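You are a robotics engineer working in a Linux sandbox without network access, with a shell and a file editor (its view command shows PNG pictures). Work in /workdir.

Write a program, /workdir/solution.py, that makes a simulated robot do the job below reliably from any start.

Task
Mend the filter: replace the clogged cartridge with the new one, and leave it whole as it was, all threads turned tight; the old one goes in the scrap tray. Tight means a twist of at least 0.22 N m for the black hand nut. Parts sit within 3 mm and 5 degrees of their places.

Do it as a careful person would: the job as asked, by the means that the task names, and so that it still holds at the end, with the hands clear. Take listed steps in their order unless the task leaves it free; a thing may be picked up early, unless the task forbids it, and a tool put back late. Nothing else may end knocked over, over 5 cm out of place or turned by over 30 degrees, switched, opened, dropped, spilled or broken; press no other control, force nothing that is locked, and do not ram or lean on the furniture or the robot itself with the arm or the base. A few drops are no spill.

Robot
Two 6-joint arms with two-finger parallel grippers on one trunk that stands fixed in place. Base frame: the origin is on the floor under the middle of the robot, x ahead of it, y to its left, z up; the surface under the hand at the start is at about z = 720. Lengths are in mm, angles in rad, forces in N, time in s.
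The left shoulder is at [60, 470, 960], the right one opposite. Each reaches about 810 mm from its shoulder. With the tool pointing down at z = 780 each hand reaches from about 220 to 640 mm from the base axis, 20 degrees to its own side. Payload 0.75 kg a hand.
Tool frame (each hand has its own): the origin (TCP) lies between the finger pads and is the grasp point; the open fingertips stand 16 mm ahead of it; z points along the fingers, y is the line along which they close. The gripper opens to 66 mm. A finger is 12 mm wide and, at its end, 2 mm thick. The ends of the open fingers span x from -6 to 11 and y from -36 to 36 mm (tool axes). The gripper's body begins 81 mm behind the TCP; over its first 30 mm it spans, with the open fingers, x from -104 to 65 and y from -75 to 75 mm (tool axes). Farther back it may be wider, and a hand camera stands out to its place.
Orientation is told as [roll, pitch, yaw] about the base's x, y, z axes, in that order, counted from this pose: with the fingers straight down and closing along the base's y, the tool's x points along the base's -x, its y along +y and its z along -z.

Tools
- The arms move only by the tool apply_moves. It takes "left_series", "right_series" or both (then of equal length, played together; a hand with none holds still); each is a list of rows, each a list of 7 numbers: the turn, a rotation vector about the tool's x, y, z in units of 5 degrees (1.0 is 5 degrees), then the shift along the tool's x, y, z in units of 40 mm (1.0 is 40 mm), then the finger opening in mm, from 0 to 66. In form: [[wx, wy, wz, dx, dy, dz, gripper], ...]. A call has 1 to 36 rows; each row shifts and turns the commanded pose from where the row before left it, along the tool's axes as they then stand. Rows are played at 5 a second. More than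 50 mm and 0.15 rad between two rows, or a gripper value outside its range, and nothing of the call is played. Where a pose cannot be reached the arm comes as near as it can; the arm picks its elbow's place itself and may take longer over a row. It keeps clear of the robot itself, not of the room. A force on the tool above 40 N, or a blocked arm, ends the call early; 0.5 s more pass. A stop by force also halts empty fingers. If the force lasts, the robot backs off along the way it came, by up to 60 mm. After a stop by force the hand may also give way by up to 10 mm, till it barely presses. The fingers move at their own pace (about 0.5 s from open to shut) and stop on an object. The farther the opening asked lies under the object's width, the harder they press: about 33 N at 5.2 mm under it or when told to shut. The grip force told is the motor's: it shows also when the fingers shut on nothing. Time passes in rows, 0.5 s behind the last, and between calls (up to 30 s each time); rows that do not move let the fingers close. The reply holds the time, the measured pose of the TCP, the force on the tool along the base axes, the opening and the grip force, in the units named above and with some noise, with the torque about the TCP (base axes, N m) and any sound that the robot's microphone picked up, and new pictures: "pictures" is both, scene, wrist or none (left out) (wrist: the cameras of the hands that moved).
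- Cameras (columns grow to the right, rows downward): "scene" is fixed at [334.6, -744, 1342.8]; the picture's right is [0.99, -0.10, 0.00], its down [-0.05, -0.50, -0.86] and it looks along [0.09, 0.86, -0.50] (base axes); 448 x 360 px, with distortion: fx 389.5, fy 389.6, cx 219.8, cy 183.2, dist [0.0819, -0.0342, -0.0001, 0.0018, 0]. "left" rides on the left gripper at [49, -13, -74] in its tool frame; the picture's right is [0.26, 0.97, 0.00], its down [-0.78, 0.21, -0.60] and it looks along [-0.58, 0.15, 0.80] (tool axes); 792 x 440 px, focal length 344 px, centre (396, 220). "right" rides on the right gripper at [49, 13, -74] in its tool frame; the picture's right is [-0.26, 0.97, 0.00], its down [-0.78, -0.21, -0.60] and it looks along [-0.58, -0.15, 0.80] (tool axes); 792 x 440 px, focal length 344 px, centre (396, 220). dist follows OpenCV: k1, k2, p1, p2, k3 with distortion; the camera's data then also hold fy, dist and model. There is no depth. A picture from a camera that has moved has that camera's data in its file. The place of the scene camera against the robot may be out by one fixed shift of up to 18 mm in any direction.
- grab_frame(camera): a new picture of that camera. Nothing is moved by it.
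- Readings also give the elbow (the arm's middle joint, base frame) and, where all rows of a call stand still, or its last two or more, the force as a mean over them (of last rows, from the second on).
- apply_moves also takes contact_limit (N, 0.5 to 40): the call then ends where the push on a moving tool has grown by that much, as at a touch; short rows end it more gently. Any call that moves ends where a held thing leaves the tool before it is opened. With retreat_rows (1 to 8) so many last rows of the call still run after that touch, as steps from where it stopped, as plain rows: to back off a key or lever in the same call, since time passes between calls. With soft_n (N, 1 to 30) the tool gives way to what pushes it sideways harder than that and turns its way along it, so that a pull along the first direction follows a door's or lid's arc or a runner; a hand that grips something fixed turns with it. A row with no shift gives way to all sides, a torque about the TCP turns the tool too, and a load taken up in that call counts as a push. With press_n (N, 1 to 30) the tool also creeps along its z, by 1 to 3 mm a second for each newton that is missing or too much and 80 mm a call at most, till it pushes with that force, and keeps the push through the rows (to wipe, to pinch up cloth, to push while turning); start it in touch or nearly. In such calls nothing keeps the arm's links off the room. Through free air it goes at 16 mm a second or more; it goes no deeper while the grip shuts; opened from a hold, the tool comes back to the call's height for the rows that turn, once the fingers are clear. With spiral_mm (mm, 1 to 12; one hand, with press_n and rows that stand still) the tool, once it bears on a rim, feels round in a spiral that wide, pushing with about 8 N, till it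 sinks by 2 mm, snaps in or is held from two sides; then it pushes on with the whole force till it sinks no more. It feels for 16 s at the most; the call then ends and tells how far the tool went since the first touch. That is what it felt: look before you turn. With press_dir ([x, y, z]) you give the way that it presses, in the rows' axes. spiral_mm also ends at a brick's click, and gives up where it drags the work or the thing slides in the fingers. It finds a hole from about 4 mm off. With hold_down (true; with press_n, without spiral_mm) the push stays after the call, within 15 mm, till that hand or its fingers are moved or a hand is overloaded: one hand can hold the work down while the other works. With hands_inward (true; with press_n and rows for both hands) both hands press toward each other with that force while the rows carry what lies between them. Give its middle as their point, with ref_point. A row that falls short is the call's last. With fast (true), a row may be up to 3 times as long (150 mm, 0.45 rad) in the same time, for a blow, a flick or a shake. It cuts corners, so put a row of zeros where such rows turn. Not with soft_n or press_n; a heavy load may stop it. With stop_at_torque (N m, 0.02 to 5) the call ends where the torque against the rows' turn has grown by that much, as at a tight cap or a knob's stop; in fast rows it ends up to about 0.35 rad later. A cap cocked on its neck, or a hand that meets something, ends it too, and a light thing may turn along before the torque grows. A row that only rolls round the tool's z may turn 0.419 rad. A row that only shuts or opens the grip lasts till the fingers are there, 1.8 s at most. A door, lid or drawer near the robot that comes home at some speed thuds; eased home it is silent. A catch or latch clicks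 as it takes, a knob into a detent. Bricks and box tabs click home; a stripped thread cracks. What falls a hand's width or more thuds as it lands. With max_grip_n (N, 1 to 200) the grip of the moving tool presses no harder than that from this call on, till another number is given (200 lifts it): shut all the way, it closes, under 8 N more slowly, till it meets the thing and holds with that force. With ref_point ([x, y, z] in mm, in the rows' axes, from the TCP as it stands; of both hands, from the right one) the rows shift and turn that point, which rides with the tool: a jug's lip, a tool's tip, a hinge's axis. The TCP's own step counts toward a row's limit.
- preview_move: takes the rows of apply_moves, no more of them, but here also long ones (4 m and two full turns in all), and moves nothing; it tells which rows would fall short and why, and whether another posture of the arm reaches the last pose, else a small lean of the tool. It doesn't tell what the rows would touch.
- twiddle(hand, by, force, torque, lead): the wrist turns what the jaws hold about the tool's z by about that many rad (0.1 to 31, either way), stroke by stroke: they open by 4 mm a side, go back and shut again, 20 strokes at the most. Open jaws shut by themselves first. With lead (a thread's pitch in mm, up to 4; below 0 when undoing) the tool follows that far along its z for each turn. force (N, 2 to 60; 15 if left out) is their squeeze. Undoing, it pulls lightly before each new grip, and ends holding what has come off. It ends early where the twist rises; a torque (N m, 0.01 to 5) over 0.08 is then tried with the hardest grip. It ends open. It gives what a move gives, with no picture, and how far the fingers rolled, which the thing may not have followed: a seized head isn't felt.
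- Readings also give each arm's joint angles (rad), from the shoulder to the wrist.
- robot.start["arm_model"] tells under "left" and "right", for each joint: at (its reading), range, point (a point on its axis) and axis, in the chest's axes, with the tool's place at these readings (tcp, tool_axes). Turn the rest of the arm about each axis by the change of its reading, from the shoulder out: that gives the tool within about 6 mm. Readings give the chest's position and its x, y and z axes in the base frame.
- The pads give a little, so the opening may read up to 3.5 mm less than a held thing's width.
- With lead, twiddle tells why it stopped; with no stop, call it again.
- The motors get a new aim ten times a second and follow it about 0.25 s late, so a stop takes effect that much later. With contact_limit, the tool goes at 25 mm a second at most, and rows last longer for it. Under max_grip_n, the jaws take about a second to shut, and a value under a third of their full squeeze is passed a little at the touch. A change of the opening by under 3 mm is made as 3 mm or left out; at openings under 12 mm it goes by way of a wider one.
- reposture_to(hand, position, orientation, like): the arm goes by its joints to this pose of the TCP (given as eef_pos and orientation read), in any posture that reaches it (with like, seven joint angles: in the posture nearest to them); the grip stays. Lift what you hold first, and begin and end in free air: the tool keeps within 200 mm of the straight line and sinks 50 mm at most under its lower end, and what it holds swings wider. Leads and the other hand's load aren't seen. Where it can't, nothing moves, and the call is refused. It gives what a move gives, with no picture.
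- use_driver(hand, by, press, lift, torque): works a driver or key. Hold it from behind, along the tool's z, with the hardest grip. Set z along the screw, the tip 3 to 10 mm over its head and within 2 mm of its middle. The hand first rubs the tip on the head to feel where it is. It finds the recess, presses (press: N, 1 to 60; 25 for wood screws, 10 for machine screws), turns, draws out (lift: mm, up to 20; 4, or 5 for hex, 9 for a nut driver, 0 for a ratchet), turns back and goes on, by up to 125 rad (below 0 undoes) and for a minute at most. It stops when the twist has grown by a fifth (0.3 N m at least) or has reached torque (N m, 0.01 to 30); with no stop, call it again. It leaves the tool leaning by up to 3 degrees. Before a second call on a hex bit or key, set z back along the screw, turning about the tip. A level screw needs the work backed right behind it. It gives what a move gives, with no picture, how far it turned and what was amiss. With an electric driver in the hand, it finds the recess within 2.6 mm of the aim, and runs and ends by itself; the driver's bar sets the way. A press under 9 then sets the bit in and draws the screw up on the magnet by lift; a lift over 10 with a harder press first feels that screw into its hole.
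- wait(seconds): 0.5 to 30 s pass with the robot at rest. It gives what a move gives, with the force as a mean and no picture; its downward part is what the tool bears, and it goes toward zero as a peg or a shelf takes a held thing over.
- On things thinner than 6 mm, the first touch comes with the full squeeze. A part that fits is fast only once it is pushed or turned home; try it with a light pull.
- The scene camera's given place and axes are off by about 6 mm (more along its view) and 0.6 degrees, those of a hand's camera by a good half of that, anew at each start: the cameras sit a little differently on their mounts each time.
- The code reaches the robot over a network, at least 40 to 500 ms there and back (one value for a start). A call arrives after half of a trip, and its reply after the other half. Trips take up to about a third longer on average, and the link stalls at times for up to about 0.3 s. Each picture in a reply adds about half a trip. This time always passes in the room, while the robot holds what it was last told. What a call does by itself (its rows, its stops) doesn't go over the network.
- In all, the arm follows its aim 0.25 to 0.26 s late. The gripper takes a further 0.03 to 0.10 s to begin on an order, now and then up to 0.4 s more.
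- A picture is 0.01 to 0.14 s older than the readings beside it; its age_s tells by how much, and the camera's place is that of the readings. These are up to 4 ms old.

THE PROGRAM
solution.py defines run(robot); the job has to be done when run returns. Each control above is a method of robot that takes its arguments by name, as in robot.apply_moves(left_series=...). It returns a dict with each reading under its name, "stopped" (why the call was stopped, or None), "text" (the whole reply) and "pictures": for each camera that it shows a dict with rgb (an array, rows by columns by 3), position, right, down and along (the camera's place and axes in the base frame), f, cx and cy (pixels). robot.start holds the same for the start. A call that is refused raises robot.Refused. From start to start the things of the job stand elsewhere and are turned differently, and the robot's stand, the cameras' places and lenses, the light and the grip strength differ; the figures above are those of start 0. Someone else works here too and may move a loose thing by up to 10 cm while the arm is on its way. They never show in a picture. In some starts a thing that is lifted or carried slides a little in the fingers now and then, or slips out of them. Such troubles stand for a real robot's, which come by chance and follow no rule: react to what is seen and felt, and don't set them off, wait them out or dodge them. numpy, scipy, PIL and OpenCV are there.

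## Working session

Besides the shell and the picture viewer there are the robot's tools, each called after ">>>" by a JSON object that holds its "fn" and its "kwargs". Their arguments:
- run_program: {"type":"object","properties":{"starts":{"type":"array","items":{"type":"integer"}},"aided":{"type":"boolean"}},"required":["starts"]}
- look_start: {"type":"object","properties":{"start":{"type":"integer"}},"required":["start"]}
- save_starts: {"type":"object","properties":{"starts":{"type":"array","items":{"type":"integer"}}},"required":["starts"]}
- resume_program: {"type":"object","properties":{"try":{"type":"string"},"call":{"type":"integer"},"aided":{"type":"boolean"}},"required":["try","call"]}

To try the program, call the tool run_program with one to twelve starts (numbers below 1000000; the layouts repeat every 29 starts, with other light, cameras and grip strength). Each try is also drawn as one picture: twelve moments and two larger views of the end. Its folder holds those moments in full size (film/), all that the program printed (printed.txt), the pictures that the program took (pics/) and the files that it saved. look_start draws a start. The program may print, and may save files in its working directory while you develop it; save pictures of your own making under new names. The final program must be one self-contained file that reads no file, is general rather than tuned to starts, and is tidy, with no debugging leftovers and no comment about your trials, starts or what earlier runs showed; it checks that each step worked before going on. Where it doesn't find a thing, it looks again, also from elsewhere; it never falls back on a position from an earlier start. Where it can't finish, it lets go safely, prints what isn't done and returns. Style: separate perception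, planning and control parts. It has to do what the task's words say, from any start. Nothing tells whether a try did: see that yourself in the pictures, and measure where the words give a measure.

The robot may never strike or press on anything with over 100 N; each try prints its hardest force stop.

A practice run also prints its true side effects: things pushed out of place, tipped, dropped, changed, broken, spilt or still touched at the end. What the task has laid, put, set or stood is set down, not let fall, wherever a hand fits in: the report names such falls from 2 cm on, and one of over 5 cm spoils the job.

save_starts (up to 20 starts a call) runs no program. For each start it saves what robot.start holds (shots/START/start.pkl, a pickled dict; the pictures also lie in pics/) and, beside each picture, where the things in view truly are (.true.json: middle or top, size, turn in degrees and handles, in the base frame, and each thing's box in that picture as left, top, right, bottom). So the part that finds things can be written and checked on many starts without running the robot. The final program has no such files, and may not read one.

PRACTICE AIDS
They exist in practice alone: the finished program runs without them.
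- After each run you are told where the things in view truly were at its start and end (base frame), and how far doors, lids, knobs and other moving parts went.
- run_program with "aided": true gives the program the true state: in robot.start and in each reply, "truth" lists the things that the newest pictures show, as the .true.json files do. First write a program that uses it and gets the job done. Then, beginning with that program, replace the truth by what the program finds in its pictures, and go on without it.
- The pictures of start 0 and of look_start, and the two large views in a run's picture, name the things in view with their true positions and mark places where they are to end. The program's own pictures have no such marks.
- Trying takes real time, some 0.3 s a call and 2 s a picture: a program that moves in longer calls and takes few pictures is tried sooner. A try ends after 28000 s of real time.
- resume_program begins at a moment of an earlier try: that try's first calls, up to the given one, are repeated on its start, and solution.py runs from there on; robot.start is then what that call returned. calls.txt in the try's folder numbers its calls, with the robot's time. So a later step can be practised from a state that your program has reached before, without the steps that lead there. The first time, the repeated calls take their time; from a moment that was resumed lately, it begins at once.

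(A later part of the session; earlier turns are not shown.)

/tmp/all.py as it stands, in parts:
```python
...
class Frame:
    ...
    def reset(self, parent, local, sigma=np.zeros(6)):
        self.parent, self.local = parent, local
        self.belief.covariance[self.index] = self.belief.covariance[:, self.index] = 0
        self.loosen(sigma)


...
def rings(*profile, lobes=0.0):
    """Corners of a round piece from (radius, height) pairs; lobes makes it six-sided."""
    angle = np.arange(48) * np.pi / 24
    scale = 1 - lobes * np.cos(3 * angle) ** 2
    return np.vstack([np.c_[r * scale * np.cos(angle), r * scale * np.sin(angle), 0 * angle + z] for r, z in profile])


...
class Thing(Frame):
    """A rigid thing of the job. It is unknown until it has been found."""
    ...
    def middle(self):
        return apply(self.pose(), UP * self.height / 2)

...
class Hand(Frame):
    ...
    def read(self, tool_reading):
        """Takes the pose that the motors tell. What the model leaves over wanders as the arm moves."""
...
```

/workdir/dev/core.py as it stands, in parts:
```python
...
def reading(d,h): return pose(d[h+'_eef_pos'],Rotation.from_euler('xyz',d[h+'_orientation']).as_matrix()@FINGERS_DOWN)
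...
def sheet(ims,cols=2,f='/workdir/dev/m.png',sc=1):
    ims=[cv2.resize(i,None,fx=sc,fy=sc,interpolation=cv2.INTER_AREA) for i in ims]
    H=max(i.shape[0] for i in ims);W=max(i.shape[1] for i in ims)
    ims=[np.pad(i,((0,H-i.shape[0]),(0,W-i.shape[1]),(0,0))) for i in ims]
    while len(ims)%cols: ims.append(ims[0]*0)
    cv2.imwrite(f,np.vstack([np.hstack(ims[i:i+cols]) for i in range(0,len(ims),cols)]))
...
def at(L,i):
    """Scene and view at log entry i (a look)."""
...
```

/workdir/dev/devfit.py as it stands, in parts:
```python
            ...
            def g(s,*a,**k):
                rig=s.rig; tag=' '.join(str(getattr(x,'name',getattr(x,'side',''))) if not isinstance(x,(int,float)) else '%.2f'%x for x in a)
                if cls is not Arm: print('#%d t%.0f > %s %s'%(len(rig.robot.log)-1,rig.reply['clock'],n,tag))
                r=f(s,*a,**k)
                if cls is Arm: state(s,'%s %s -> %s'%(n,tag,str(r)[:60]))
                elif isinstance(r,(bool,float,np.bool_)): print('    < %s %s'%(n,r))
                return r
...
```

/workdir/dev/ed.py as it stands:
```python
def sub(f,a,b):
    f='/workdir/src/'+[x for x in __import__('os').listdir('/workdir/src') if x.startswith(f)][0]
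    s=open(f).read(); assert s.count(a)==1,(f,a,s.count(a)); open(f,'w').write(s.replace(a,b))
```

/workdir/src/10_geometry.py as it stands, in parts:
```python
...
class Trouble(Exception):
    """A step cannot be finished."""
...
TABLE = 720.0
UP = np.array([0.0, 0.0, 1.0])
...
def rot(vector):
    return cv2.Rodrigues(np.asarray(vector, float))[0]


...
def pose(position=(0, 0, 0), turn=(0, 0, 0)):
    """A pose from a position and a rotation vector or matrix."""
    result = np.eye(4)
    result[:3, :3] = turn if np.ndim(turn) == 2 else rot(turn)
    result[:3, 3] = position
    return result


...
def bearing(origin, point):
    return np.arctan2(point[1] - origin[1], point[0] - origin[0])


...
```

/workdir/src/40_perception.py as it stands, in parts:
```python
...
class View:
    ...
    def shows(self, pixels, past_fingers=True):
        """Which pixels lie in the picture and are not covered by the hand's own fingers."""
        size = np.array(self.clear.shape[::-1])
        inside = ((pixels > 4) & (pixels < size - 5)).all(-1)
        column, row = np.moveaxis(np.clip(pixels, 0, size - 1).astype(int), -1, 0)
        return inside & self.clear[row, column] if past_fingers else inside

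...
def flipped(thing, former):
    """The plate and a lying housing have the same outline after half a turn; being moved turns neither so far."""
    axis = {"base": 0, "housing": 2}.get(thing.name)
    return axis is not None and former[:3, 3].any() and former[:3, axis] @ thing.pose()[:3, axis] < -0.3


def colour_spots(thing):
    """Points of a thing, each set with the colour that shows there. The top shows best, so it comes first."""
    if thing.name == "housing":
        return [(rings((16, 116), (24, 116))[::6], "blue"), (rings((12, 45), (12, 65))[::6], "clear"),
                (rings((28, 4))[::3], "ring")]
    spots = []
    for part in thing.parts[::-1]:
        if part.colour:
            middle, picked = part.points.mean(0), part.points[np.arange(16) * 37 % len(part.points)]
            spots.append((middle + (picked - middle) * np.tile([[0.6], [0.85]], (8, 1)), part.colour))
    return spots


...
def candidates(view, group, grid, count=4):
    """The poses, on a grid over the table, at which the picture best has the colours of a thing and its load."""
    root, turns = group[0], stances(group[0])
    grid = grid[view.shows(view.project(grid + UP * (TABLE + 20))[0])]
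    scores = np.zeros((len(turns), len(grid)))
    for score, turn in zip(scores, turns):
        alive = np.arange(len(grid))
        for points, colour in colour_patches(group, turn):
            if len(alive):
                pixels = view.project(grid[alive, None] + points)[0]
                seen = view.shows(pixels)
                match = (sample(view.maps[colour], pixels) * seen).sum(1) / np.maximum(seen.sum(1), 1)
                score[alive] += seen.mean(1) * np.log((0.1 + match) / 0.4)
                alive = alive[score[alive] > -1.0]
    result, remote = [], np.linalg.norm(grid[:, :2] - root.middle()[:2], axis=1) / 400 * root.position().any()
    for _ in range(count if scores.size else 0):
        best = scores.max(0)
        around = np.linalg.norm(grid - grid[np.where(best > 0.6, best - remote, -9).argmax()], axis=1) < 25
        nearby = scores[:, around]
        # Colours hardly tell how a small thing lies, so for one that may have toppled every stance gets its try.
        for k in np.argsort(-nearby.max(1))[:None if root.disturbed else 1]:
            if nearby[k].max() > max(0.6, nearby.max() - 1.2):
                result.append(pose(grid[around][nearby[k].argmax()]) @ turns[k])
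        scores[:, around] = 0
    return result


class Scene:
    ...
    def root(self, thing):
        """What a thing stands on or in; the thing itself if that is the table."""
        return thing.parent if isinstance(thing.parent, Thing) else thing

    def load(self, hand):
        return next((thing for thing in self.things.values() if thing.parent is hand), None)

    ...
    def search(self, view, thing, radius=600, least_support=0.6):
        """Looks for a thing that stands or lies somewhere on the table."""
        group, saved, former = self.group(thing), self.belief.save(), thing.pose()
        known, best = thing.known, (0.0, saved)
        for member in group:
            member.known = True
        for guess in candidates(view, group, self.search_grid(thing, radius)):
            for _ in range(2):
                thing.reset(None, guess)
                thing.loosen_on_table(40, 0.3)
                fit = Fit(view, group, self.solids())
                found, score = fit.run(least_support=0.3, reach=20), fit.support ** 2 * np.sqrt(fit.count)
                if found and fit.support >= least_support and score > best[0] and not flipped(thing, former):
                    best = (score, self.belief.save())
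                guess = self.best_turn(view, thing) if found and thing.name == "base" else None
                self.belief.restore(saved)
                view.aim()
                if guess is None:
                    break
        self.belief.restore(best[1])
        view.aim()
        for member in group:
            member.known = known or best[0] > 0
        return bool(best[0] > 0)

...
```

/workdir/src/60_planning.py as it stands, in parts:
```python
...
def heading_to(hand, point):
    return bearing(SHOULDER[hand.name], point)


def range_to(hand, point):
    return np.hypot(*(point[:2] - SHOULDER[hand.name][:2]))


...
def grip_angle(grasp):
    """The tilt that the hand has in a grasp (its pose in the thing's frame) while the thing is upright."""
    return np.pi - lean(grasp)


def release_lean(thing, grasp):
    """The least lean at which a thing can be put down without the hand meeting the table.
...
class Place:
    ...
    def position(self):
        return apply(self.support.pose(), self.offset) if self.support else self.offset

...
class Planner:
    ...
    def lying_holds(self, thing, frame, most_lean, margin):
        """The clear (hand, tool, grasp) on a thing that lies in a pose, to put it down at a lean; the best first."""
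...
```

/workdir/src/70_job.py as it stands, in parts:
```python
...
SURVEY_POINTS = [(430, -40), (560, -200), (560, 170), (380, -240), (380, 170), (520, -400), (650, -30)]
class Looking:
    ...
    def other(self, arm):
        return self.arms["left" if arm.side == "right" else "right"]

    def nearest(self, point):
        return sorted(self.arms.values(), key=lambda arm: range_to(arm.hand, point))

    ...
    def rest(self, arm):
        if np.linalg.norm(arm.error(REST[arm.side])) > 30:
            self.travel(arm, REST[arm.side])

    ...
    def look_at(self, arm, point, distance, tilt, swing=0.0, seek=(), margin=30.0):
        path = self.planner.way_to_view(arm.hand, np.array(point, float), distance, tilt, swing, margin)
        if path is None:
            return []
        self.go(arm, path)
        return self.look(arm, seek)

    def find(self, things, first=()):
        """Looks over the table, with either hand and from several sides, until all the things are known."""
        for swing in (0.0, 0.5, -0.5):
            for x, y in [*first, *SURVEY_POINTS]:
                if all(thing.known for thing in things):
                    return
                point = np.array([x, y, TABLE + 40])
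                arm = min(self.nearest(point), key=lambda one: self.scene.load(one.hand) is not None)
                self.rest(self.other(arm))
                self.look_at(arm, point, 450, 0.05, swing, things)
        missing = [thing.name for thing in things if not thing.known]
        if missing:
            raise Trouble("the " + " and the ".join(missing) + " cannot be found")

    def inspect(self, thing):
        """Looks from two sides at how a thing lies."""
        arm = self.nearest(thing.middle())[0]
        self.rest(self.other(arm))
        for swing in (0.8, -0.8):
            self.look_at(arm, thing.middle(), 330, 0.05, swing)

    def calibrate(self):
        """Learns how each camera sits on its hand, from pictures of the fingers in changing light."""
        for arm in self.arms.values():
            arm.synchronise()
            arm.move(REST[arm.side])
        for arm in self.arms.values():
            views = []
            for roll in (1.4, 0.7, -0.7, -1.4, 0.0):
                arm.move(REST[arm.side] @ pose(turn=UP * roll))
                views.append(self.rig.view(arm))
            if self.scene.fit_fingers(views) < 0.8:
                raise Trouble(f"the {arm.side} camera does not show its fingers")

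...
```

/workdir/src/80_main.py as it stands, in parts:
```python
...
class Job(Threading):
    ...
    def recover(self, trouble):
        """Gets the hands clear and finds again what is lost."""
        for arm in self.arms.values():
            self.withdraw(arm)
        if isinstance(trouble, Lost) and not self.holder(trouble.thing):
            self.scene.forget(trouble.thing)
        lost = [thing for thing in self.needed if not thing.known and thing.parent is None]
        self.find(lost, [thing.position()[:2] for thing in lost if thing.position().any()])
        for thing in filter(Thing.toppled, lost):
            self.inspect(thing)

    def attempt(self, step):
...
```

View /workdir/dev/m.png

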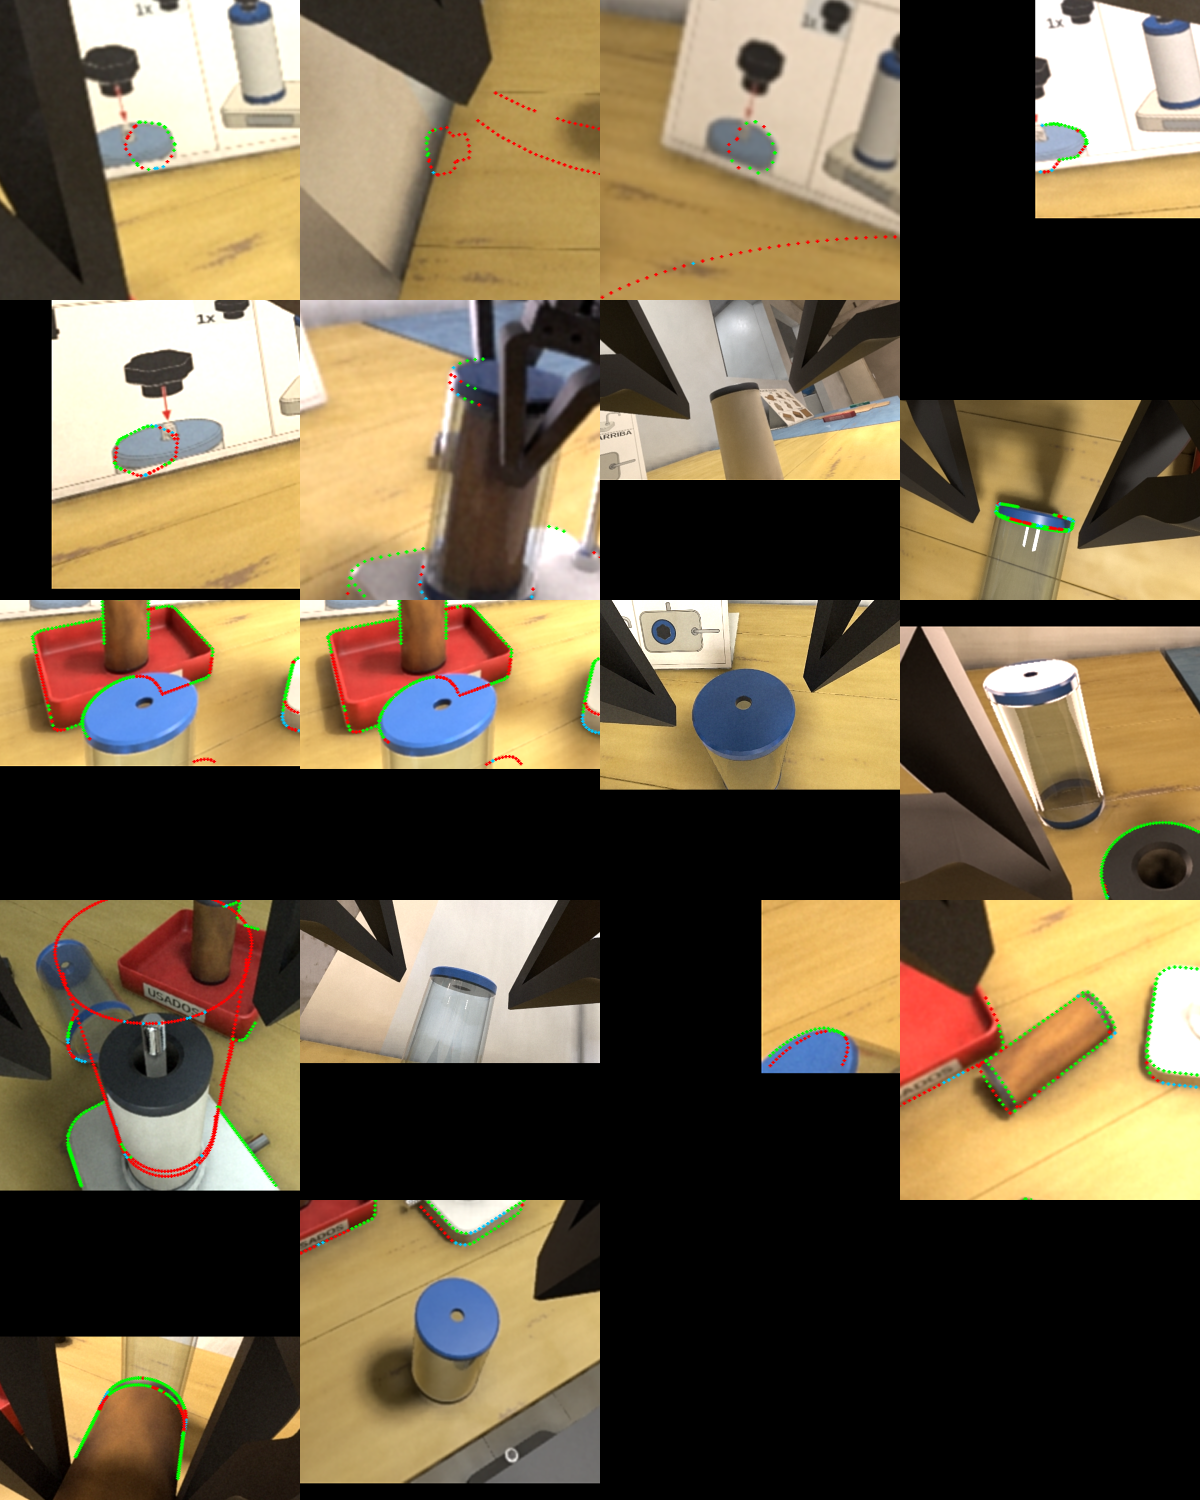

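```bash
cd /workdir && export OMP_NUM_THREADS=1 && cat > /tmp/e.py <<'E'
exec(open('/workdir/dev/ed.py').read())
sub('40','''        return [(rings((16, 116), (24, 116))[::6], "blue"), (rings((12, 45), (12, 65))[::6], "clear"),
''','''        return [(rings((16, 116), (24, 116))[::6], "blue"), (rings((26, 25), (26, 45))[::6], "clear"),
''')
sub('40','''            if nearby[k].max() > max(0.6, nearby.max() - 1.2):
''','''            if nearby[k].max() > max(0.6, nearby.max() - 1.2) or k == 0 and root.disturbed and nearby[k].max() > 0:
''')
sub('40','''                if found and fit.support >= least_support and score > best[0] and not flipped(thing, former):
''','''                least = max(least_support, (0.6 + 5 / max(fit.count, 20)) * thing.disturbed)
                if found and fit.support >= least and score > best[0] and not flipped(thing, former):
''')
s=open('/workdir/src/70_job.py').read()
a=s.index('    def find('); b=s.index('    def calibrate')
sub('70',s[a:b],'''    def free_arms(self, point):
        """The arms, first those that hold nothing and then by their range to a point."""
        return sorted(self.nearest(point), key=lambda arm: self.scene.load(arm.hand) is not None)

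    def confirm(self, thing):
        """Looks closely, from two more sides, at a thing that may have fallen over. Returns whether it shows."""
        sightings = 0
        for arm, swing in product(self.free_arms(thing.middle()), (0.8, -0.8, 0.0)):
            if sightings < 2:
                self.rest(self.other(arm))
                sightings += thing in self.look_at(arm, thing.middle(), 330, 0.05, swing)
        return sightings > 0

    def find(self, things):
        """Looks over the table, with either hand and from several sides, until all the things are known."""
        last_places = {thing: thing.local for thing in things}
        first = [thing.position()[:2] for thing in things if thing.position().any()]
        for swing, (x, y) in product((0.0, 0.5, -0.5), first + SURVEY_POINTS):
            missing, point = [thing for thing in things if not thing.known], np.array([x, y, TABLE + 40])
            if not missing:
                return
            arm = self.free_arms(point)[0]
            self.rest(self.other(arm))
            self.look_at(arm, point, 450, 0.05, swing, missing)
            for thing in missing:
                if thing.known and thing.disturbed and thing.parent is None and not self.confirm(thing):
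                    thing.reset(None, last_places[thing])
                    thing.known = False
        missing = [thing.name for thing in things if not thing.known]
        if missing:
            raise Trouble("the " + " and the ".join(missing) + " cannot be found")

''')
sub('80','''        lost = [thing for thing in self.needed if not thing.known and thing.parent is None]
        self.find(lost, [thing.position()[:2] for thing in lost if thing.position().any()])
        for thing in filter(Thing.toppled, lost):
            self.inspect(thing)
''','''        self.find([thing for thing in self.needed if not thing.known and thing.parent is None])
''')
E
python3 /tmp/e.py;  VIEW="$(grep -E 'FALSE' /tmp/q7_new.txt | awk '{print $4":"$5}' | tr '\n' ' ') $(grep -E '^miss hou up|^miss new|^miss nut' /tmp/q7_new.txt | awk '{print $4":"$5}' | tr '\n' ' ')" python3 dev/q7.py 0 1 | grep -v '^\[' | cut -c1-150; grep -A60 '^#17[0-9]' runs/041_start3008/trace.txt | cut -c1-150 | head -75
```

```text
hidden nut top 033_start10 134   [344.0, 336.0, 733.0] 9s
hidden nut top 033_start10 161   [344.0, 336.0, 733.0] 11s
hidden nut top 033_start10 225   [344.0, 336.0, 733.0] 6s
FALSE nut top 033_start8 210 lean 88/180 [728.  18. 738.] [398.0, -302.0, 733.0] 4s
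hidden nut up 038_start1036 391   [355.0, 242.0, 733.0] 10s
miss nut up 041_start3001 135   [484.0, -377.0, 733.0] 2s
miss new top 041_start3002 287   [419.0, -129.0, 770.0] 7s
hit hou top 041_start3002 388 lean 92/90  [448.0, 477.0, 750.0] 3s
FALSE hou up 041_start3003 310 lean 88/0 [402. 203. 751.] [352.0, 221.0, 779.0] 4s
FALSE hou up 041_start3003 317 lean 88/0 [401. 203. 751.] [352.0, 221.0, 779.0] 5s
miss hou up 041_start3004 285   [518.0, -271.0, 779.0] 6s
miss hou up 041_start3006 271   [537.0, -395.0, 779.0] 3s
miss hou top 041_start3007 269   [437.0, 155.0, 750.0] 3s
miss hou up 041_start3007 344   [535.0, 328.0, 779.0] 1s
hidden hou up 041_start3008 179   [420.0, 435.0, 779.0] 2s
hit old top 041_start3008 179 lean 91/90  [469.0, 185.0, 742.0] 1s
miss hou up 041_start3008 254   [420.0, 435.0, 779.0] 1s
hit hou up 041_start3009 294 lean 0/0  [269.0, 184.0, 779.0] 2s
#173 t296 > recover 
#179 l base 145 0.86 0.3 | hous 48 0.91 0.7 | nut 43 0.96 0.5 | new 71 0.70 0.5 | tray 89 0.74 1.2 | old 87 0.76 0.5 | old 88 0.77 0.6 | old 87 0.77 0
#181 l base 134 0.81 0.8 | nut 59 1.00 0.8 | old 119 0.76 1.0 | new 36 0.67 0.3 | new NO 37 0.67 0.0 | tray 90 0.83 0.8
#183 l base 137 0.79 0.4 | nut 65 0.94 0.5 | old 119 0.81 0.8 | new 79 0.77 0.6 | tray 141 0.77 1.8
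The found [466, 190, 741] t90 true [469, 185, 742] t90 @183
#183 t314 > take old cartridge 
#183 t314 > approach left old cartridge 
#186 l base 51 0.93 0.9 | hous 26 0.67 0.9 | hous NO 26 0.67 0.2 | nut 46 0.80 0.9 | old 202 0.80 1.9 | tray 157 0.78 1.4
#188 l base 35 0.74 0.6 | hous 30 0.73 1.3 | nut 42 0.72 0.8 | old 280 0.74 2.0 | tray 89 0.57 1.6 | tray NO 89 0.69 0.5
    < approach True
#191 t331 > lift left old cartridge
#193 l base 28 0.71 0.6 | old 322 0.70 0.7   [old  [ 29.8 180.4  62.5] lean 89.5]
    < lift True
#193 t333 > park left old cartridge 
#193 t333 > carry left old cartridge 
#196 l nut 36 0.88 0.8 | old 322 0.84 1.1 | tray 74 0.95 2.0   [old  [ 79.  422.5 190. ] lean 90.0]
#196 t346 > set_down left old cartridge 
#198 l old 322 0.75 1.1 | tray 47 0.68 2.1 | tray NO 47 0.79 0.2   [old  [ 79.7 422.5  67.1] lean 89.8]
#203 lower  20.00 -> True [575.2 510.8 739.7] Fz -0.2 Tz 0.01 gap 41.2 q5 2.812 
#203 t357 > let_go left old cartridge
#207 l hous 37 0.57 1.1 | hous NO 37 0.57 0.2 | old 269 0.65 3.1 | old NO 265 0.64 1.8 | old 270 0.72 1.1 | old 271 0.72 1.0 | old 267 0.64 2.2 | old 
#207 t361 > take old cartridge 
#207 t361 > approach left old cartridge 
#210 l old 130 0.46 1.8 | old 133 0.71 0.5 | old 134 0.62 0.7 | old 134 0.72 0.7 | old 134 0.60 1.2 | old 136 0.59 2.1 | old 134 0.49 1.8 | old 134 0.
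    < approach False
#210 t371 > approach left old cartridge 
#213 l old 145 0.80 3.3
#215 l old 209 0.78 2.2
    < approach True
#218 t384 > lift left old cartridge
#220 l old 282 0.81 1.0   [old  [174.8 465.9  64.9] lean 89.7]
    < lift True
#220 t386 > park left old cartridge 
#220 t386 > carry left old cartridge 
#223 l old 280 0.82 1.0 | tray 113 0.92 1.6   [old  [ 80.  428.3 188.3] lean 89.9]
#223 t396 > set_down left old cartridge 
#225 l old 280 0.82 1.1 | tray 48 0.65 1.4 | tray NO 50 0.68 0.4   [old  [ 78.7 427.9  65.8] lean 89.8]
#230 lower  20.00 -> True [552.8 500.5 741.7] Fz -1.8 Tz -0.01 gap 42.1 q5 2.883 
#230 t407 > let_go left old cartridge
#234 l hous 39 0.57 1.1 | hous NO 39 0.57 0.2 | nut 29 0.74 0.9 | old 206 0.64 4.3 | old NO 206 0.67 2.9 | old 200 0.47 0.7 | old 206 0.66 3.5 | old 2
#234 t411 > take old cartridge 
#234 t411 > approach left old cartridge 
#237 l old NO 139 0.37 2.2 | old 140 0.68 0.7 | old 115 0.61 1.1 | old 114 0.74 0.5 | old 115 0.59 1.2 | old 114 0.47 2.1 | old 114 0.44 1.4 | old 114
    < approach False
#237 t421 > approach left old cartridge 
#240 l old 144 0.78 1.0
#242 l old 205 0.70 1.1
    < approach True
#247 t436 > lift left old cartridge
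#249 l old 281 0.70 1.2   [old  [177.9 462.7  63.8] lean 90.7]
    < lift True
#249 t438 > park left old cartridge 
#249 t438 > carry left old cartridge 
#252 l nut NO 19 0.80 0.5 | nut NO 19 0.77 0.1 | old 282 0.71 1.1 | tray 99 0.94 1.2   [old  [ 79.9 425.4 188.6] lean 89.9]
#252 t447 > set_down left old cartridge 
#254 l old 280 0.70 0.6 | old NO 283 0.71 0.1 | tray 49 0.43 1.3 | tray 49 0.80 0.3   [old  [ 81.6 425.4  66.3] lean 89.6]
#260 lower  20.00 -> True [549.  499.8 740.5] Fz -3.5 Tz -0.03 gap 41.4 q5 2.817 
#260 t460 > let_go left old cartridge
#264 l hous 39 0.59 0.5 | hous NO 38 0.46 0.1 | nut 21 0.60 0.4 | nut NO 21 0.60 0.1 | old 204 0.64 3.5 | old NO 208 0.66 2.7 | old 207 0.65 3.4 | old
#264 t464 > take old cartridge 
#264 t464 > approach left old cartridge 
#267 l old NO 117 0.38 3.1 | old NO 117 0.62 1.1 | old 115 0.73 0.7 | old 115 0.62 0.7 | old 115 0.73 0.7 | old 117 0.58 1.5 | old 115 0.75 1.6 | old 
```

```bash
cd /workdir && export OMP_NUM_THREADS=1 && cat > dev/q9.py <<'E'
# planner state: q9.py RUN name looks...
exec(open('/workdir/dev/core.py').read())
L=load(sys.argv[1])
for i in map(int,sys.argv[3:]):
    S,v=at(L,i); S.bare=[n['state'] for n in L[i][2]['notes'] if 'state' in n][-1]['bare']; P=Planner(S)
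    t=[t for k,t in S.things.items() if k.startswith(sys.argv[2])][0]; F=t.pose()
    print(i,t.middle(),'head %.0f'%np.degrees(bearing((0,0),F[:3,2])),'from sh',[('%.0f'%np.degrees(heading_to(h,t.middle())),'%.0f'%range_to(h,t.middle())) for h in S.hands.values()],{k[:3]:o.position()[:2].round() for k,o in S.things.items() if o.parent is None})
    if t.parent is None:
        for m in (10,6,1): print('  ',m,[(h.name[0],'%.2f'%release_lean(t,g),'%.2f'%grip_angle(g),'%.0f'%g[2,3]) for h,T,g in islice(P.lying_holds(t,F,2,m),5)])
E
python3 dev/q9.py 041_start3008 old 183 198 207 210 234; grep -A70 '^#26[4-9]' runs/041_start3008/trace.txt | cut -c1-170 | sed -n 5,30p; python3 dev/tr.py 041_start3008 274 290 | cut -c1-150
```

```text
183 [466.4 190.4 741.3] head -76 from sh [('-35', '493'), ('58', '775')] {'bas': array([424.,  59.]), 'hou': array([413., 440.]), 'nut': array([353., 249.]), 'old': array([455., 239.]), 'new': array([ 536., -142.]), 'tra': array([556., 298.])}
   10 [('l', '1.57', '1.58', '76'), ('l', '1.57', '1.73', '76'), ('l', '1.57', '1.58', '76'), ('l', '1.57', '1.88', '76'), ('l', '1.57', '1.58', '76')]
   6 [('l', '1.57', '1.58', '76'), ('l', '1.57', '1.43', '50'), ('l', '1.57', '1.73', '76'), ('l', '1.57', '1.58', '50'), ('l', '1.57', '1.58', '76')]
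   1 [('l', '1.57', '1.58', '50'), ('l', '1.57', '1.73', '50'), ('l', '1.57', '1.73', '76'), ('l', '1.57', '1.58', '50'), ('l', '1.57', '1.73', '50')]
198 [549.2 500.8 787.3] head 23 from sh [('4', '490'), ('63', '1087')] {'bas': array([424.,  59.]), 'hou': array([412., 441.]), 'nut': array([353., 248.]), 'new': array([ 536., -142.]), 'tra': array([556., 298.])}
207 [551.1 503.1 740.2] head 23 from sh [('4', '492'), ('63', '1090')] {'bas': array([423.,  57.]), 'hou': array([413., 439.]), 'nut': array([353., 247.]), 'old': array([505., 483.]), 'new': array([ 535., -144.]), 'tra': array([556., 296.])}
   10 [('l', '0.00', '1.26', '76'), ('l', '0.00', '1.26', '77'), ('l', '1.57', '1.56', '50'), ('l', '1.57', '1.41', '50'), ('l', '1.57', '1.56', '76')]
   6 [('l', '0.00', '1.26', '76'), ('l', '0.00', '1.26', '77'), ('l', '1.57', '1.56', '50'), ('l', '1.57', '1.41', '50'), ('l', '1.57', '1.56', '76')]
   1 [('l', '0.00', '1.26', '76'), ('l', '0.00', '1.26', '77'), ('l', '1.57', '1.56', '50'), ('l', '1.57', '1.41', '50'), ('l', '1.57', '1.56', '76')]
210 [554.5 503.1 742.5] head -157 from sh [('4', '496'), ('63', '1092')] {'bas': array([423.,  57.]), 'hou': array([413., 439.]), 'nut': array([353., 247.]), 'old': array([600., 523.]), 'new': array([ 535., -144.]), 'tra': array([556., 296.])}
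   10 [('l', '1.57', '1.58', '50'), ('l', '1.57', '1.73', '50'), ('l', '1.57', '1.58', '76'), ('l', '1.57', '1.43', '50'), ('l', '1.57', '1.58', '20')]
   6 [('l', '1.57', '1.58', '50'), ('l', '1.57', '1.73', '50'), ('l', '1.57', '1.58', '76'), ('l', '1.57', '1.43', '50'), ('l', '1.57', '1.58', '20')]
   1 [('l', '1.57', '1.58', '50'), ('l', '1.57', '1.73', '50'), ('l', '1.57', '1.58', '76'), ('l', '1.57', '1.43', '50'), ('l', '1.57', '1.58', '20')]
234 [554.5 505.4 749.2] head 21 from sh [('4', '496'), ('63', '1094')] {'bas': array([423.,  56.]), 'hou': array([413., 438.]), 'nut': array([352., 246.]), 'old': array([508., 488.]), 'new': array([ 534., -145.]), 'tra': array([556., 295.])}
   10 [('l', '0.00', '1.27', '76'), ('l', '0.00', '1.12', '76'), ('l', '0.00', '1.27', '76'), ('l', '0.00', '1.27', '76'), ('l', '0.00', '1.27', '76')]
   6 [('l', '0.00', '1.27', '76'), ('l', '0.00', '1.12', '76'), ('l', '0.00', '1.27', '76'), ('l', '0.00', '1.27', '76'), ('l', '0.00', '1.27', '76')]
   1 [('l', '0.00', '1.27', '76'), ('l', '0.00', '1.12', '76'), ('l', '0.00', '1.27', '76'), ('l', '0.00', '1.27', '76'), ('l', '0.00', '1.27', '76')]
    < approach False
#267 t473 > approach left old cartridge 
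#270 l old 130 0.79 2.5
#273 l old 181 0.64 1.1 | old 182 0.82 1.0 | old 183 0.83 0.6 | old 183 0.82 0.6 | old 183 0.84 1.5 | old 182 0.81 0.7 | old NO 193 0.10 0.7 | old 182 0.70 1.7 | old 182 
    < approach True
#277 t491 > lift left old cartridge
#279 l old 184 0.77 0.5   [old  [ 80.6 426.5  65.4] lean 90.0]
    < lift True
#279 t493 > park left old cartridge 
#279 t493 > carry left old cartridge 
#281 l old 187 0.80 0.4   [old  [127.8 435.2 167.2] lean 0.4]
#281 t500 > set_down left old cartridge 
Trouble: the left arm was stopped: stopped in row 6 (left hand): the arm was blocked; the commanded pose is now the measured one
#282 t502 > recover 
#286 t507 > park left old cartridge 
#286 t507 > carry left old cartridge 
#289 l old 187 0.83 0.3   [old  [127.1 435.5 167.8] lean 0.6]
#289 t510 > set_down left old cartridge 
Trouble: the left arm was stopped: stopped in row 5 (left hand): the arm was blocked; the commanded pose is now the measured one
#290 t512 > recover 
#294 t517 > park left old cartridge 
#294 t517 > carry left old cartridge 
Trouble: the left arm was stopped: stopped in row 6 (left hand): the arm was blocked; the commanded pose is now the measured one
#296 t520 > recover 
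#300 t524 > park left old cartridge 
#300 t524 > carry left old cartridge 
274 l n4 roll 0.00 g66 pos [596.3 512.3 789.4] F [-2 -0 -2.] Tz 0.00 q5 0.26 gap 66.0 
275 l n6 roll 0.00 g66 pos [589.5 510.2 768 ] F [-9 -1 -1.] Tz -0.05 q5 0.25 gap 66.0 
276 l n6 roll 0.00 g66 pos [581.9 507.1 742.1] F [-11 -1 0.] Tz -0.07 q5 0.25 gap 66.0 
277 l n2 roll 0.00 g0 pos [583.4 507 744.7] F [-12 -1 1.] Tz -0.03 q5 0.25 gap 43.0 
278 l n7 roll -0.00 g0 pos [582.1 506.9 787.4] F [-4 -1 -5.] Tz -0.03 q5 0.26 gap 43.0 
279 look l rod [424.2 53.3 720 ] y-126 t0 N [357 245 733.] y-98 t0 H [420 435 779.] y-85 t0 est [422.1 55.5] y-125 nh 576.0
280 l n30 roll 1.97 g0 pos [551.9 482.7 952.4] F [-12 -7 -2.] Tz 0.15 q5 -2.09 gap 43.0 
281 look l rod [424.2 53.3 720 ] y-126 t0 N [357 245 733.] y-98 t0 H [420 435 779.] y-85 t0 est [422.1 55.5] y-125 nh 576.0
282 l n8 roll 0.01 g0 pos [549.1 481.5 839.8] F [16 7 -11.] Tz -0.11 q5 -2.28 gap 43.0 stopped in row 6 (
283 reposture_to
284 l n11 roll -0.00 g0 pos [549.5 481.4 950.8] F [1 1 -4.] Tz -0.16 q5 -2.07 gap 43.0 
285 reposture_to
286 r n2 roll 0.00 g66 pos [268.9 -333.2 1059.3] F [-1 -1 -4.] Tz 0.01 q5 -0.03 gap 66.0 
287 reposture_to
288 l n8 roll 0.00 g0 pos [551.1 482.9 952.9] F [-6 -5 -3.] Tz 0.16 q5 -2.10 gap 43.0 
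289 look l rod [424.2 53.3 720 ] y-126 t0 N [357 245 733.] y-98 t0 H [420 435 779.] y-85 t0 est [422.1 55.5] y-125 nh 576.0
```

View /workdir/runs/041_start3008/film.png

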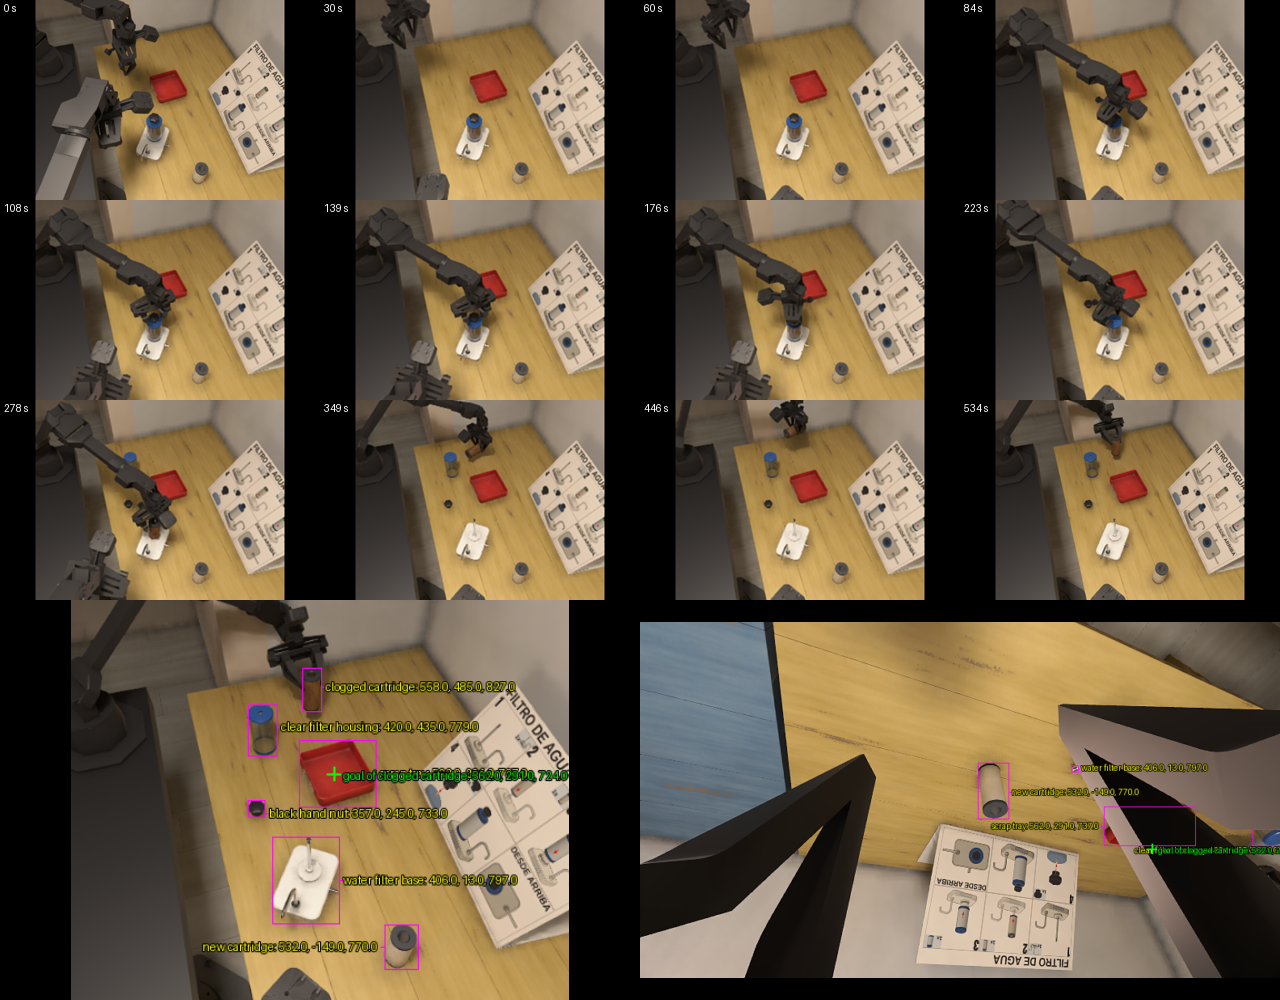

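```bash
cd /workdir && export OMP_NUM_THREADS=1 && cat > /tmp/t.py <<'E'
exec(open('/workdir/dev/core.py').read())
L=load('041_start3008'); np.set_printoptions(precision=2)
for i in (280,282,284,288,290,296):
    d=L[i][2]; T=reading(d,'left'); print(i,np.array(d['left_joint angles']),'tool z',T[:3,2],'wrist',(T[:3,3]-200*T[:3,2]).round(),'elbow',d['left_elbow'],d['left_ft_force'],d['left_wrist_torque'],d['stopped'])
print(L[0][2]['arm_model']['left'] if 'arm_model' in L[0][2] else '')
E
python3 /tmp/t.py | cut -c1-1500; ls runs/041_start3008/film | head -20
```

```text
280 [-0.4   0.69  0.    1.32  1.11  1.64 -2.09] tool z [ 0.12 -0.92 -0.37] wrist [ 529.  667. 1027.] elbow [278.1, 561.1, 1154.1] [-12.0, -7.4, -2.0] [0.26, -0.03, 0.15] None
282 [-0.39  0.91  0.    1.31  1.09  1.57 -2.28] tool z [ 0.09 -0.93 -0.37] wrist [532. 667. 913.] elbow [313.1, 574.8, 1097.0] [16.5, 7.2, -10.6] [-0.22, 0.0, -0.11] stopped in row 6 (left hand): the arm was blocked; the commanded pose is now the measured one
284 [-0.39  0.7   0.    1.3   1.1   1.66 -2.07] tool z [ 0.09 -0.92 -0.37] wrist [ 532.  666. 1026.] elbow [279.9, 561.0, 1151.1] [1.3, 1.2, -3.5] [-0.21, 0.05, -0.16] None
288 [-0.4   0.68  0.    1.32  1.11  1.64 -2.1 ] tool z [ 0.12 -0.92 -0.38] wrist [ 528.  667. 1028.] elbow [277.0, 560.9, 1155.0] [-5.7, -4.8, -2.7] [0.07, -0.08, 0.16] None
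290 [-0.4   0.83  0.    1.33  1.09  1.59 -2.23] tool z [ 0.09 -0.92 -0.37] wrist [531. 667. 951.] elbow [301.9, 570.9, 1117.9] [10.0, 3.6, -6.9] [-0.09, -0.07, 0.08] stopped in row 5 (left hand): the arm was blocked; the commanded pose is now the measured one
296 [-0.39  0.68  0.    1.31  1.11  1.64 -2.08] tool z [ 0.11 -0.92 -0.38] wrist [ 530.  666. 1035.] elbow [276.1, 560.0, 1156.9] [2.2, 0.7, -3.9] [-0.04, -0.11, 0.12] stopped in row 6 (left hand): the arm was blocked; the commanded pose is now the measured one
{'at': [0.71925, 0.17034, 0.00017, 1.50395, 0.00192, 1.48178, 0.71576], 'range': [[-3.05433, 3.05433], [-1.81514, 1.22173], [0.0, 0.0], [0.03491, 3.10669], [-3.05433, 3.05433], [-1.8326, 2.19911], [-3.05433, 3.05433]], 'point': [[60.0, 470.0, -48.0], [60.0, 470.0, 0.0], [60.0, 470.0, 0.0], [142.4, 397.8, 285.6], [292.1, 266.8, 264.9], [366.9, 201.3, 254.6], [365.6, 202.1, 149.8]], 'axis': [[0.0, 0.0, -1.0], [0.6588, 0.7523, 0.0], [0.0, 0.0, 0.0], [0.6588, 0.7523, 0.0], [-0.7483, 0.6553, 0.1033], [0.6587, 0.7524, -0.0019], [0.0122, -0.0081, 0.9999]], 'slides': [False, False, False, False, False, False, False], 'tcp': [364.5, 202.9, 54.9], 'tool_axes': [[-0.9999, 0.0025, 0.0114], [0.0026, 1.0, 0.0081], [-0.0114, 0.0081, -0.9999]]}
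00_0s.png
01_30s.png
02_60s.png
03_84s.png
04_108s.png
05_139s.png
06_176s.png
07_223s.png
08_278s.png
09_349s.png
10_446s.png
11_534s.png
```

```bash
cd /workdir && export OMP_NUM_THREADS=1 && cat > dev/q10.py <<'E'
exec(open('/workdir/dev/core.py').read())
ims=[]
for f in sorted(glob.glob('/workdir/runs/041*/log.pkl')):
    L=pickle.load(open(f,'rb')); T={}
    for nm,kw,d in L[:60]:
        for t in d.get('truth',[]): T[t['name']]=t
    for upto in (50,180):
        st=[n['state'] for nm,kw,d in L[:upto] for n in d.get('notes',[]) if 'state' in n][-1]
        im=cv2.resize(np.dstack([st['bare'].astype(np.uint8)*160]*3),None,fx=3,fy=3,interpolation=0)
        P=lambda p:(int((p[0]-175)*.3),int((p[1]+605)*.3))
        for k,t in T.items():
            if 'centre' in t and ('leaf' in k or 'tray' in k or 'new' in k or 'base' in k):
                y=np.radians(t['yaw']); c=[np.array(t['centre'])+rot(UP*y)@[a*t['size'][0]/2,b*t['size'][1]/2,0] for a,b in((1,1),(1,-1),(-1,-1),(-1,1))]
                cv2.polylines(im,[np.int32([P(p) for p in c])],True,(0,0,255) if 'leaf' in k else (0,255,0))
        ims.append(np.pad(im,((2,2),(2,2),(0,0)),constant_values=80))
    print(f.split('/')[3],T.get('leaflet'))
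sheet(ims,cols=7)
E
python3 dev/q10.py
```

```text
041_start3001 {'name': 'leaflet', 'centre': [706.0, -170.0, 853.0], 'size': [420.0, 193.0, 265.0], 'yaw': -81.0, 'tilt': 0, 'foot_top_z': [720.0, 985.0]}
041_start3002 {'name': 'leaflet', 'centre': [852.0, 33.0, 853.0], 'size': [420.0, 193.0, 265.0], 'yaw': -98.0, 'tilt': 0, 'foot_top_z': [720.0, 985.0]}
041_start3003 {'name': 'leaflet', 'centre': [789.0, 87.0, 853.0], 'size': [420.0, 193.0, 265.0], 'yaw': -101.0, 'tilt': 0, 'foot_top_z': [720.0, 985.0]}
041_start3004 {'name': 'leaflet', 'centre': [730.0, 4.0, 853.0], 'size': [420.0, 193.0, 265.0], 'yaw': -82.0, 'tilt': 0, 'foot_top_z': [720.0, 985.0]}
041_start3005 {'name': 'leaflet', 'centre': [809.0, -7.0, 853.0], 'size': [420.0, 193.0, 265.0], 'yaw': -97.0, 'tilt': 0, 'foot_top_z': [720.0, 985.0]}
041_start3006 {'name': 'leaflet', 'centre': [796.0, 40.0, 853.0], 'size': [420.0, 193.0, 265.0], 'yaw': -103.0, 'tilt': 0, 'foot_top_z': [720.0, 985.0]}
041_start3007 {'name': 'leaflet', 'centre': [770.0, -192.0, 853.0], 'size': [420.0, 193.0, 265.0], 'yaw': -88.0, 'tilt': 0, 'foot_top_z': [720.0, 985.0]}
041_start3008 {'name': 'leaflet', 'centre': [823.0, 13.0, 853.0], 'size': [420.0, 193.0, 265.0], 'yaw': -94.0, 'tilt': 0, 'foot_top_z': [720.0, 985.0]}
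041_start3009 {'name': 'leaflet', 'centre': [753.0, 160.0, 853.0], 'size': [420.0, 193.0, 265.0], 'yaw': -79.0, 'tilt': 0, 'foot_top_z': [720.0, 985.0]}
041_start3010 {'name': 'leaflet', 'centre': [759.0, -1.0, 853.0], 'size': [420.0, 193.0, 265.0], 'yaw': -84.0, 'tilt': 0, 'foot_top_z': [720.0, 985.0]}
```

View /workdir/dev/m.png

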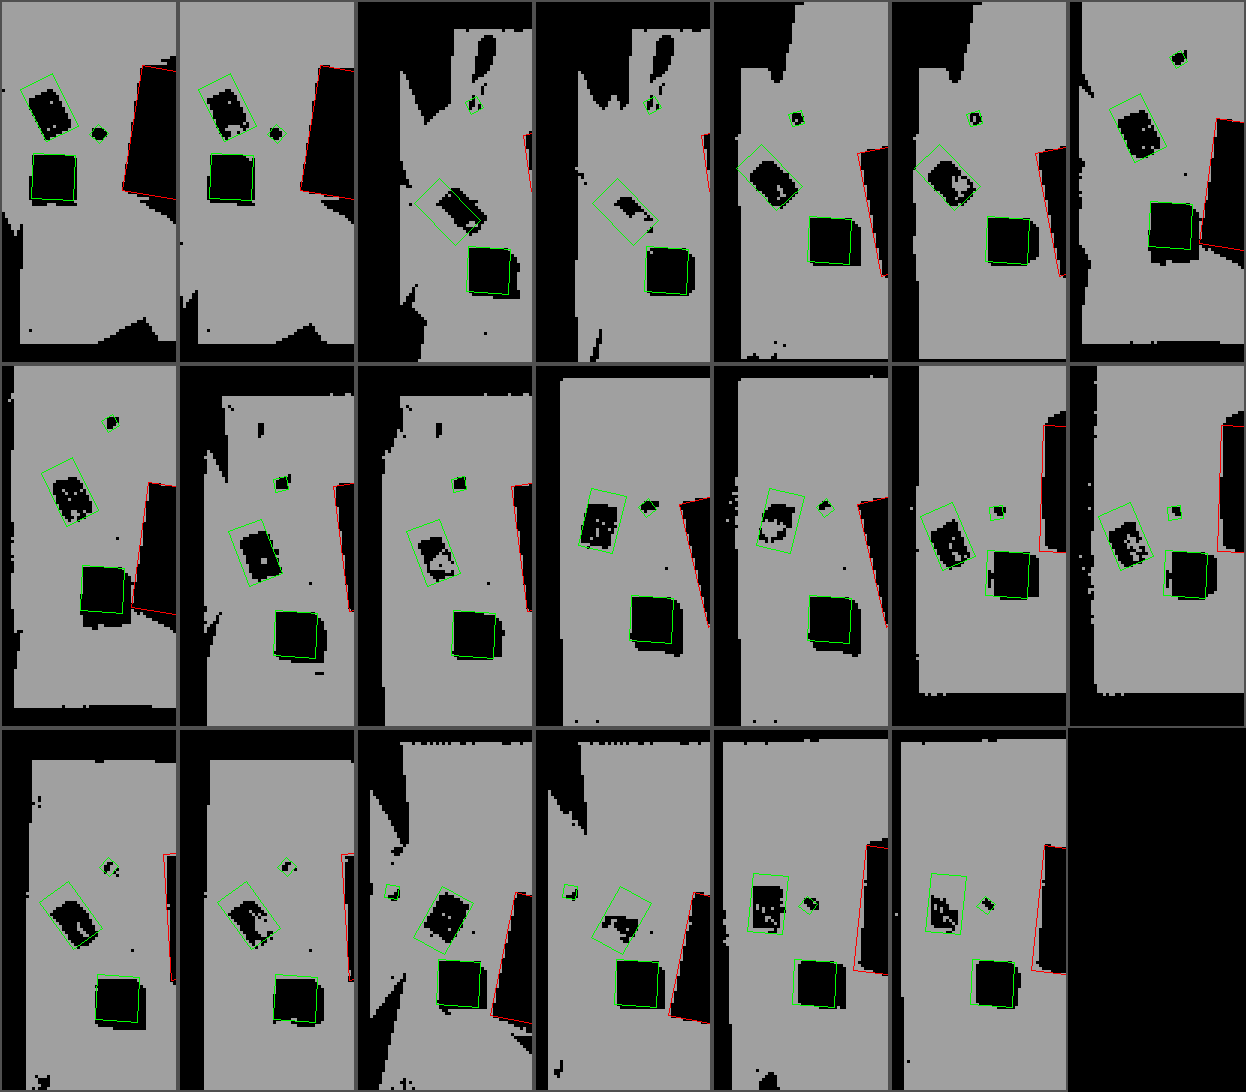

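```bash
cd /workdir && export OMP_NUM_THREADS=1 && python3 - <<'E'
import cv2,numpy as np,glob
ims=[cv2.resize(cv2.imread(sorted(glob.glob('runs/041_start%d/film/01_*'%s))[0]),(448,360))[:230] for s in (3001,3002,3003,3004,3005,3006,3007,3009,3010)]
cv2.imwrite('dev/m.png',np.clip(np.vstack([np.hstack(ims[i:i+3]) for i in (0,3,6)])*1.4,0,255).astype(np.uint8))
E
```

```text
(no output)
```

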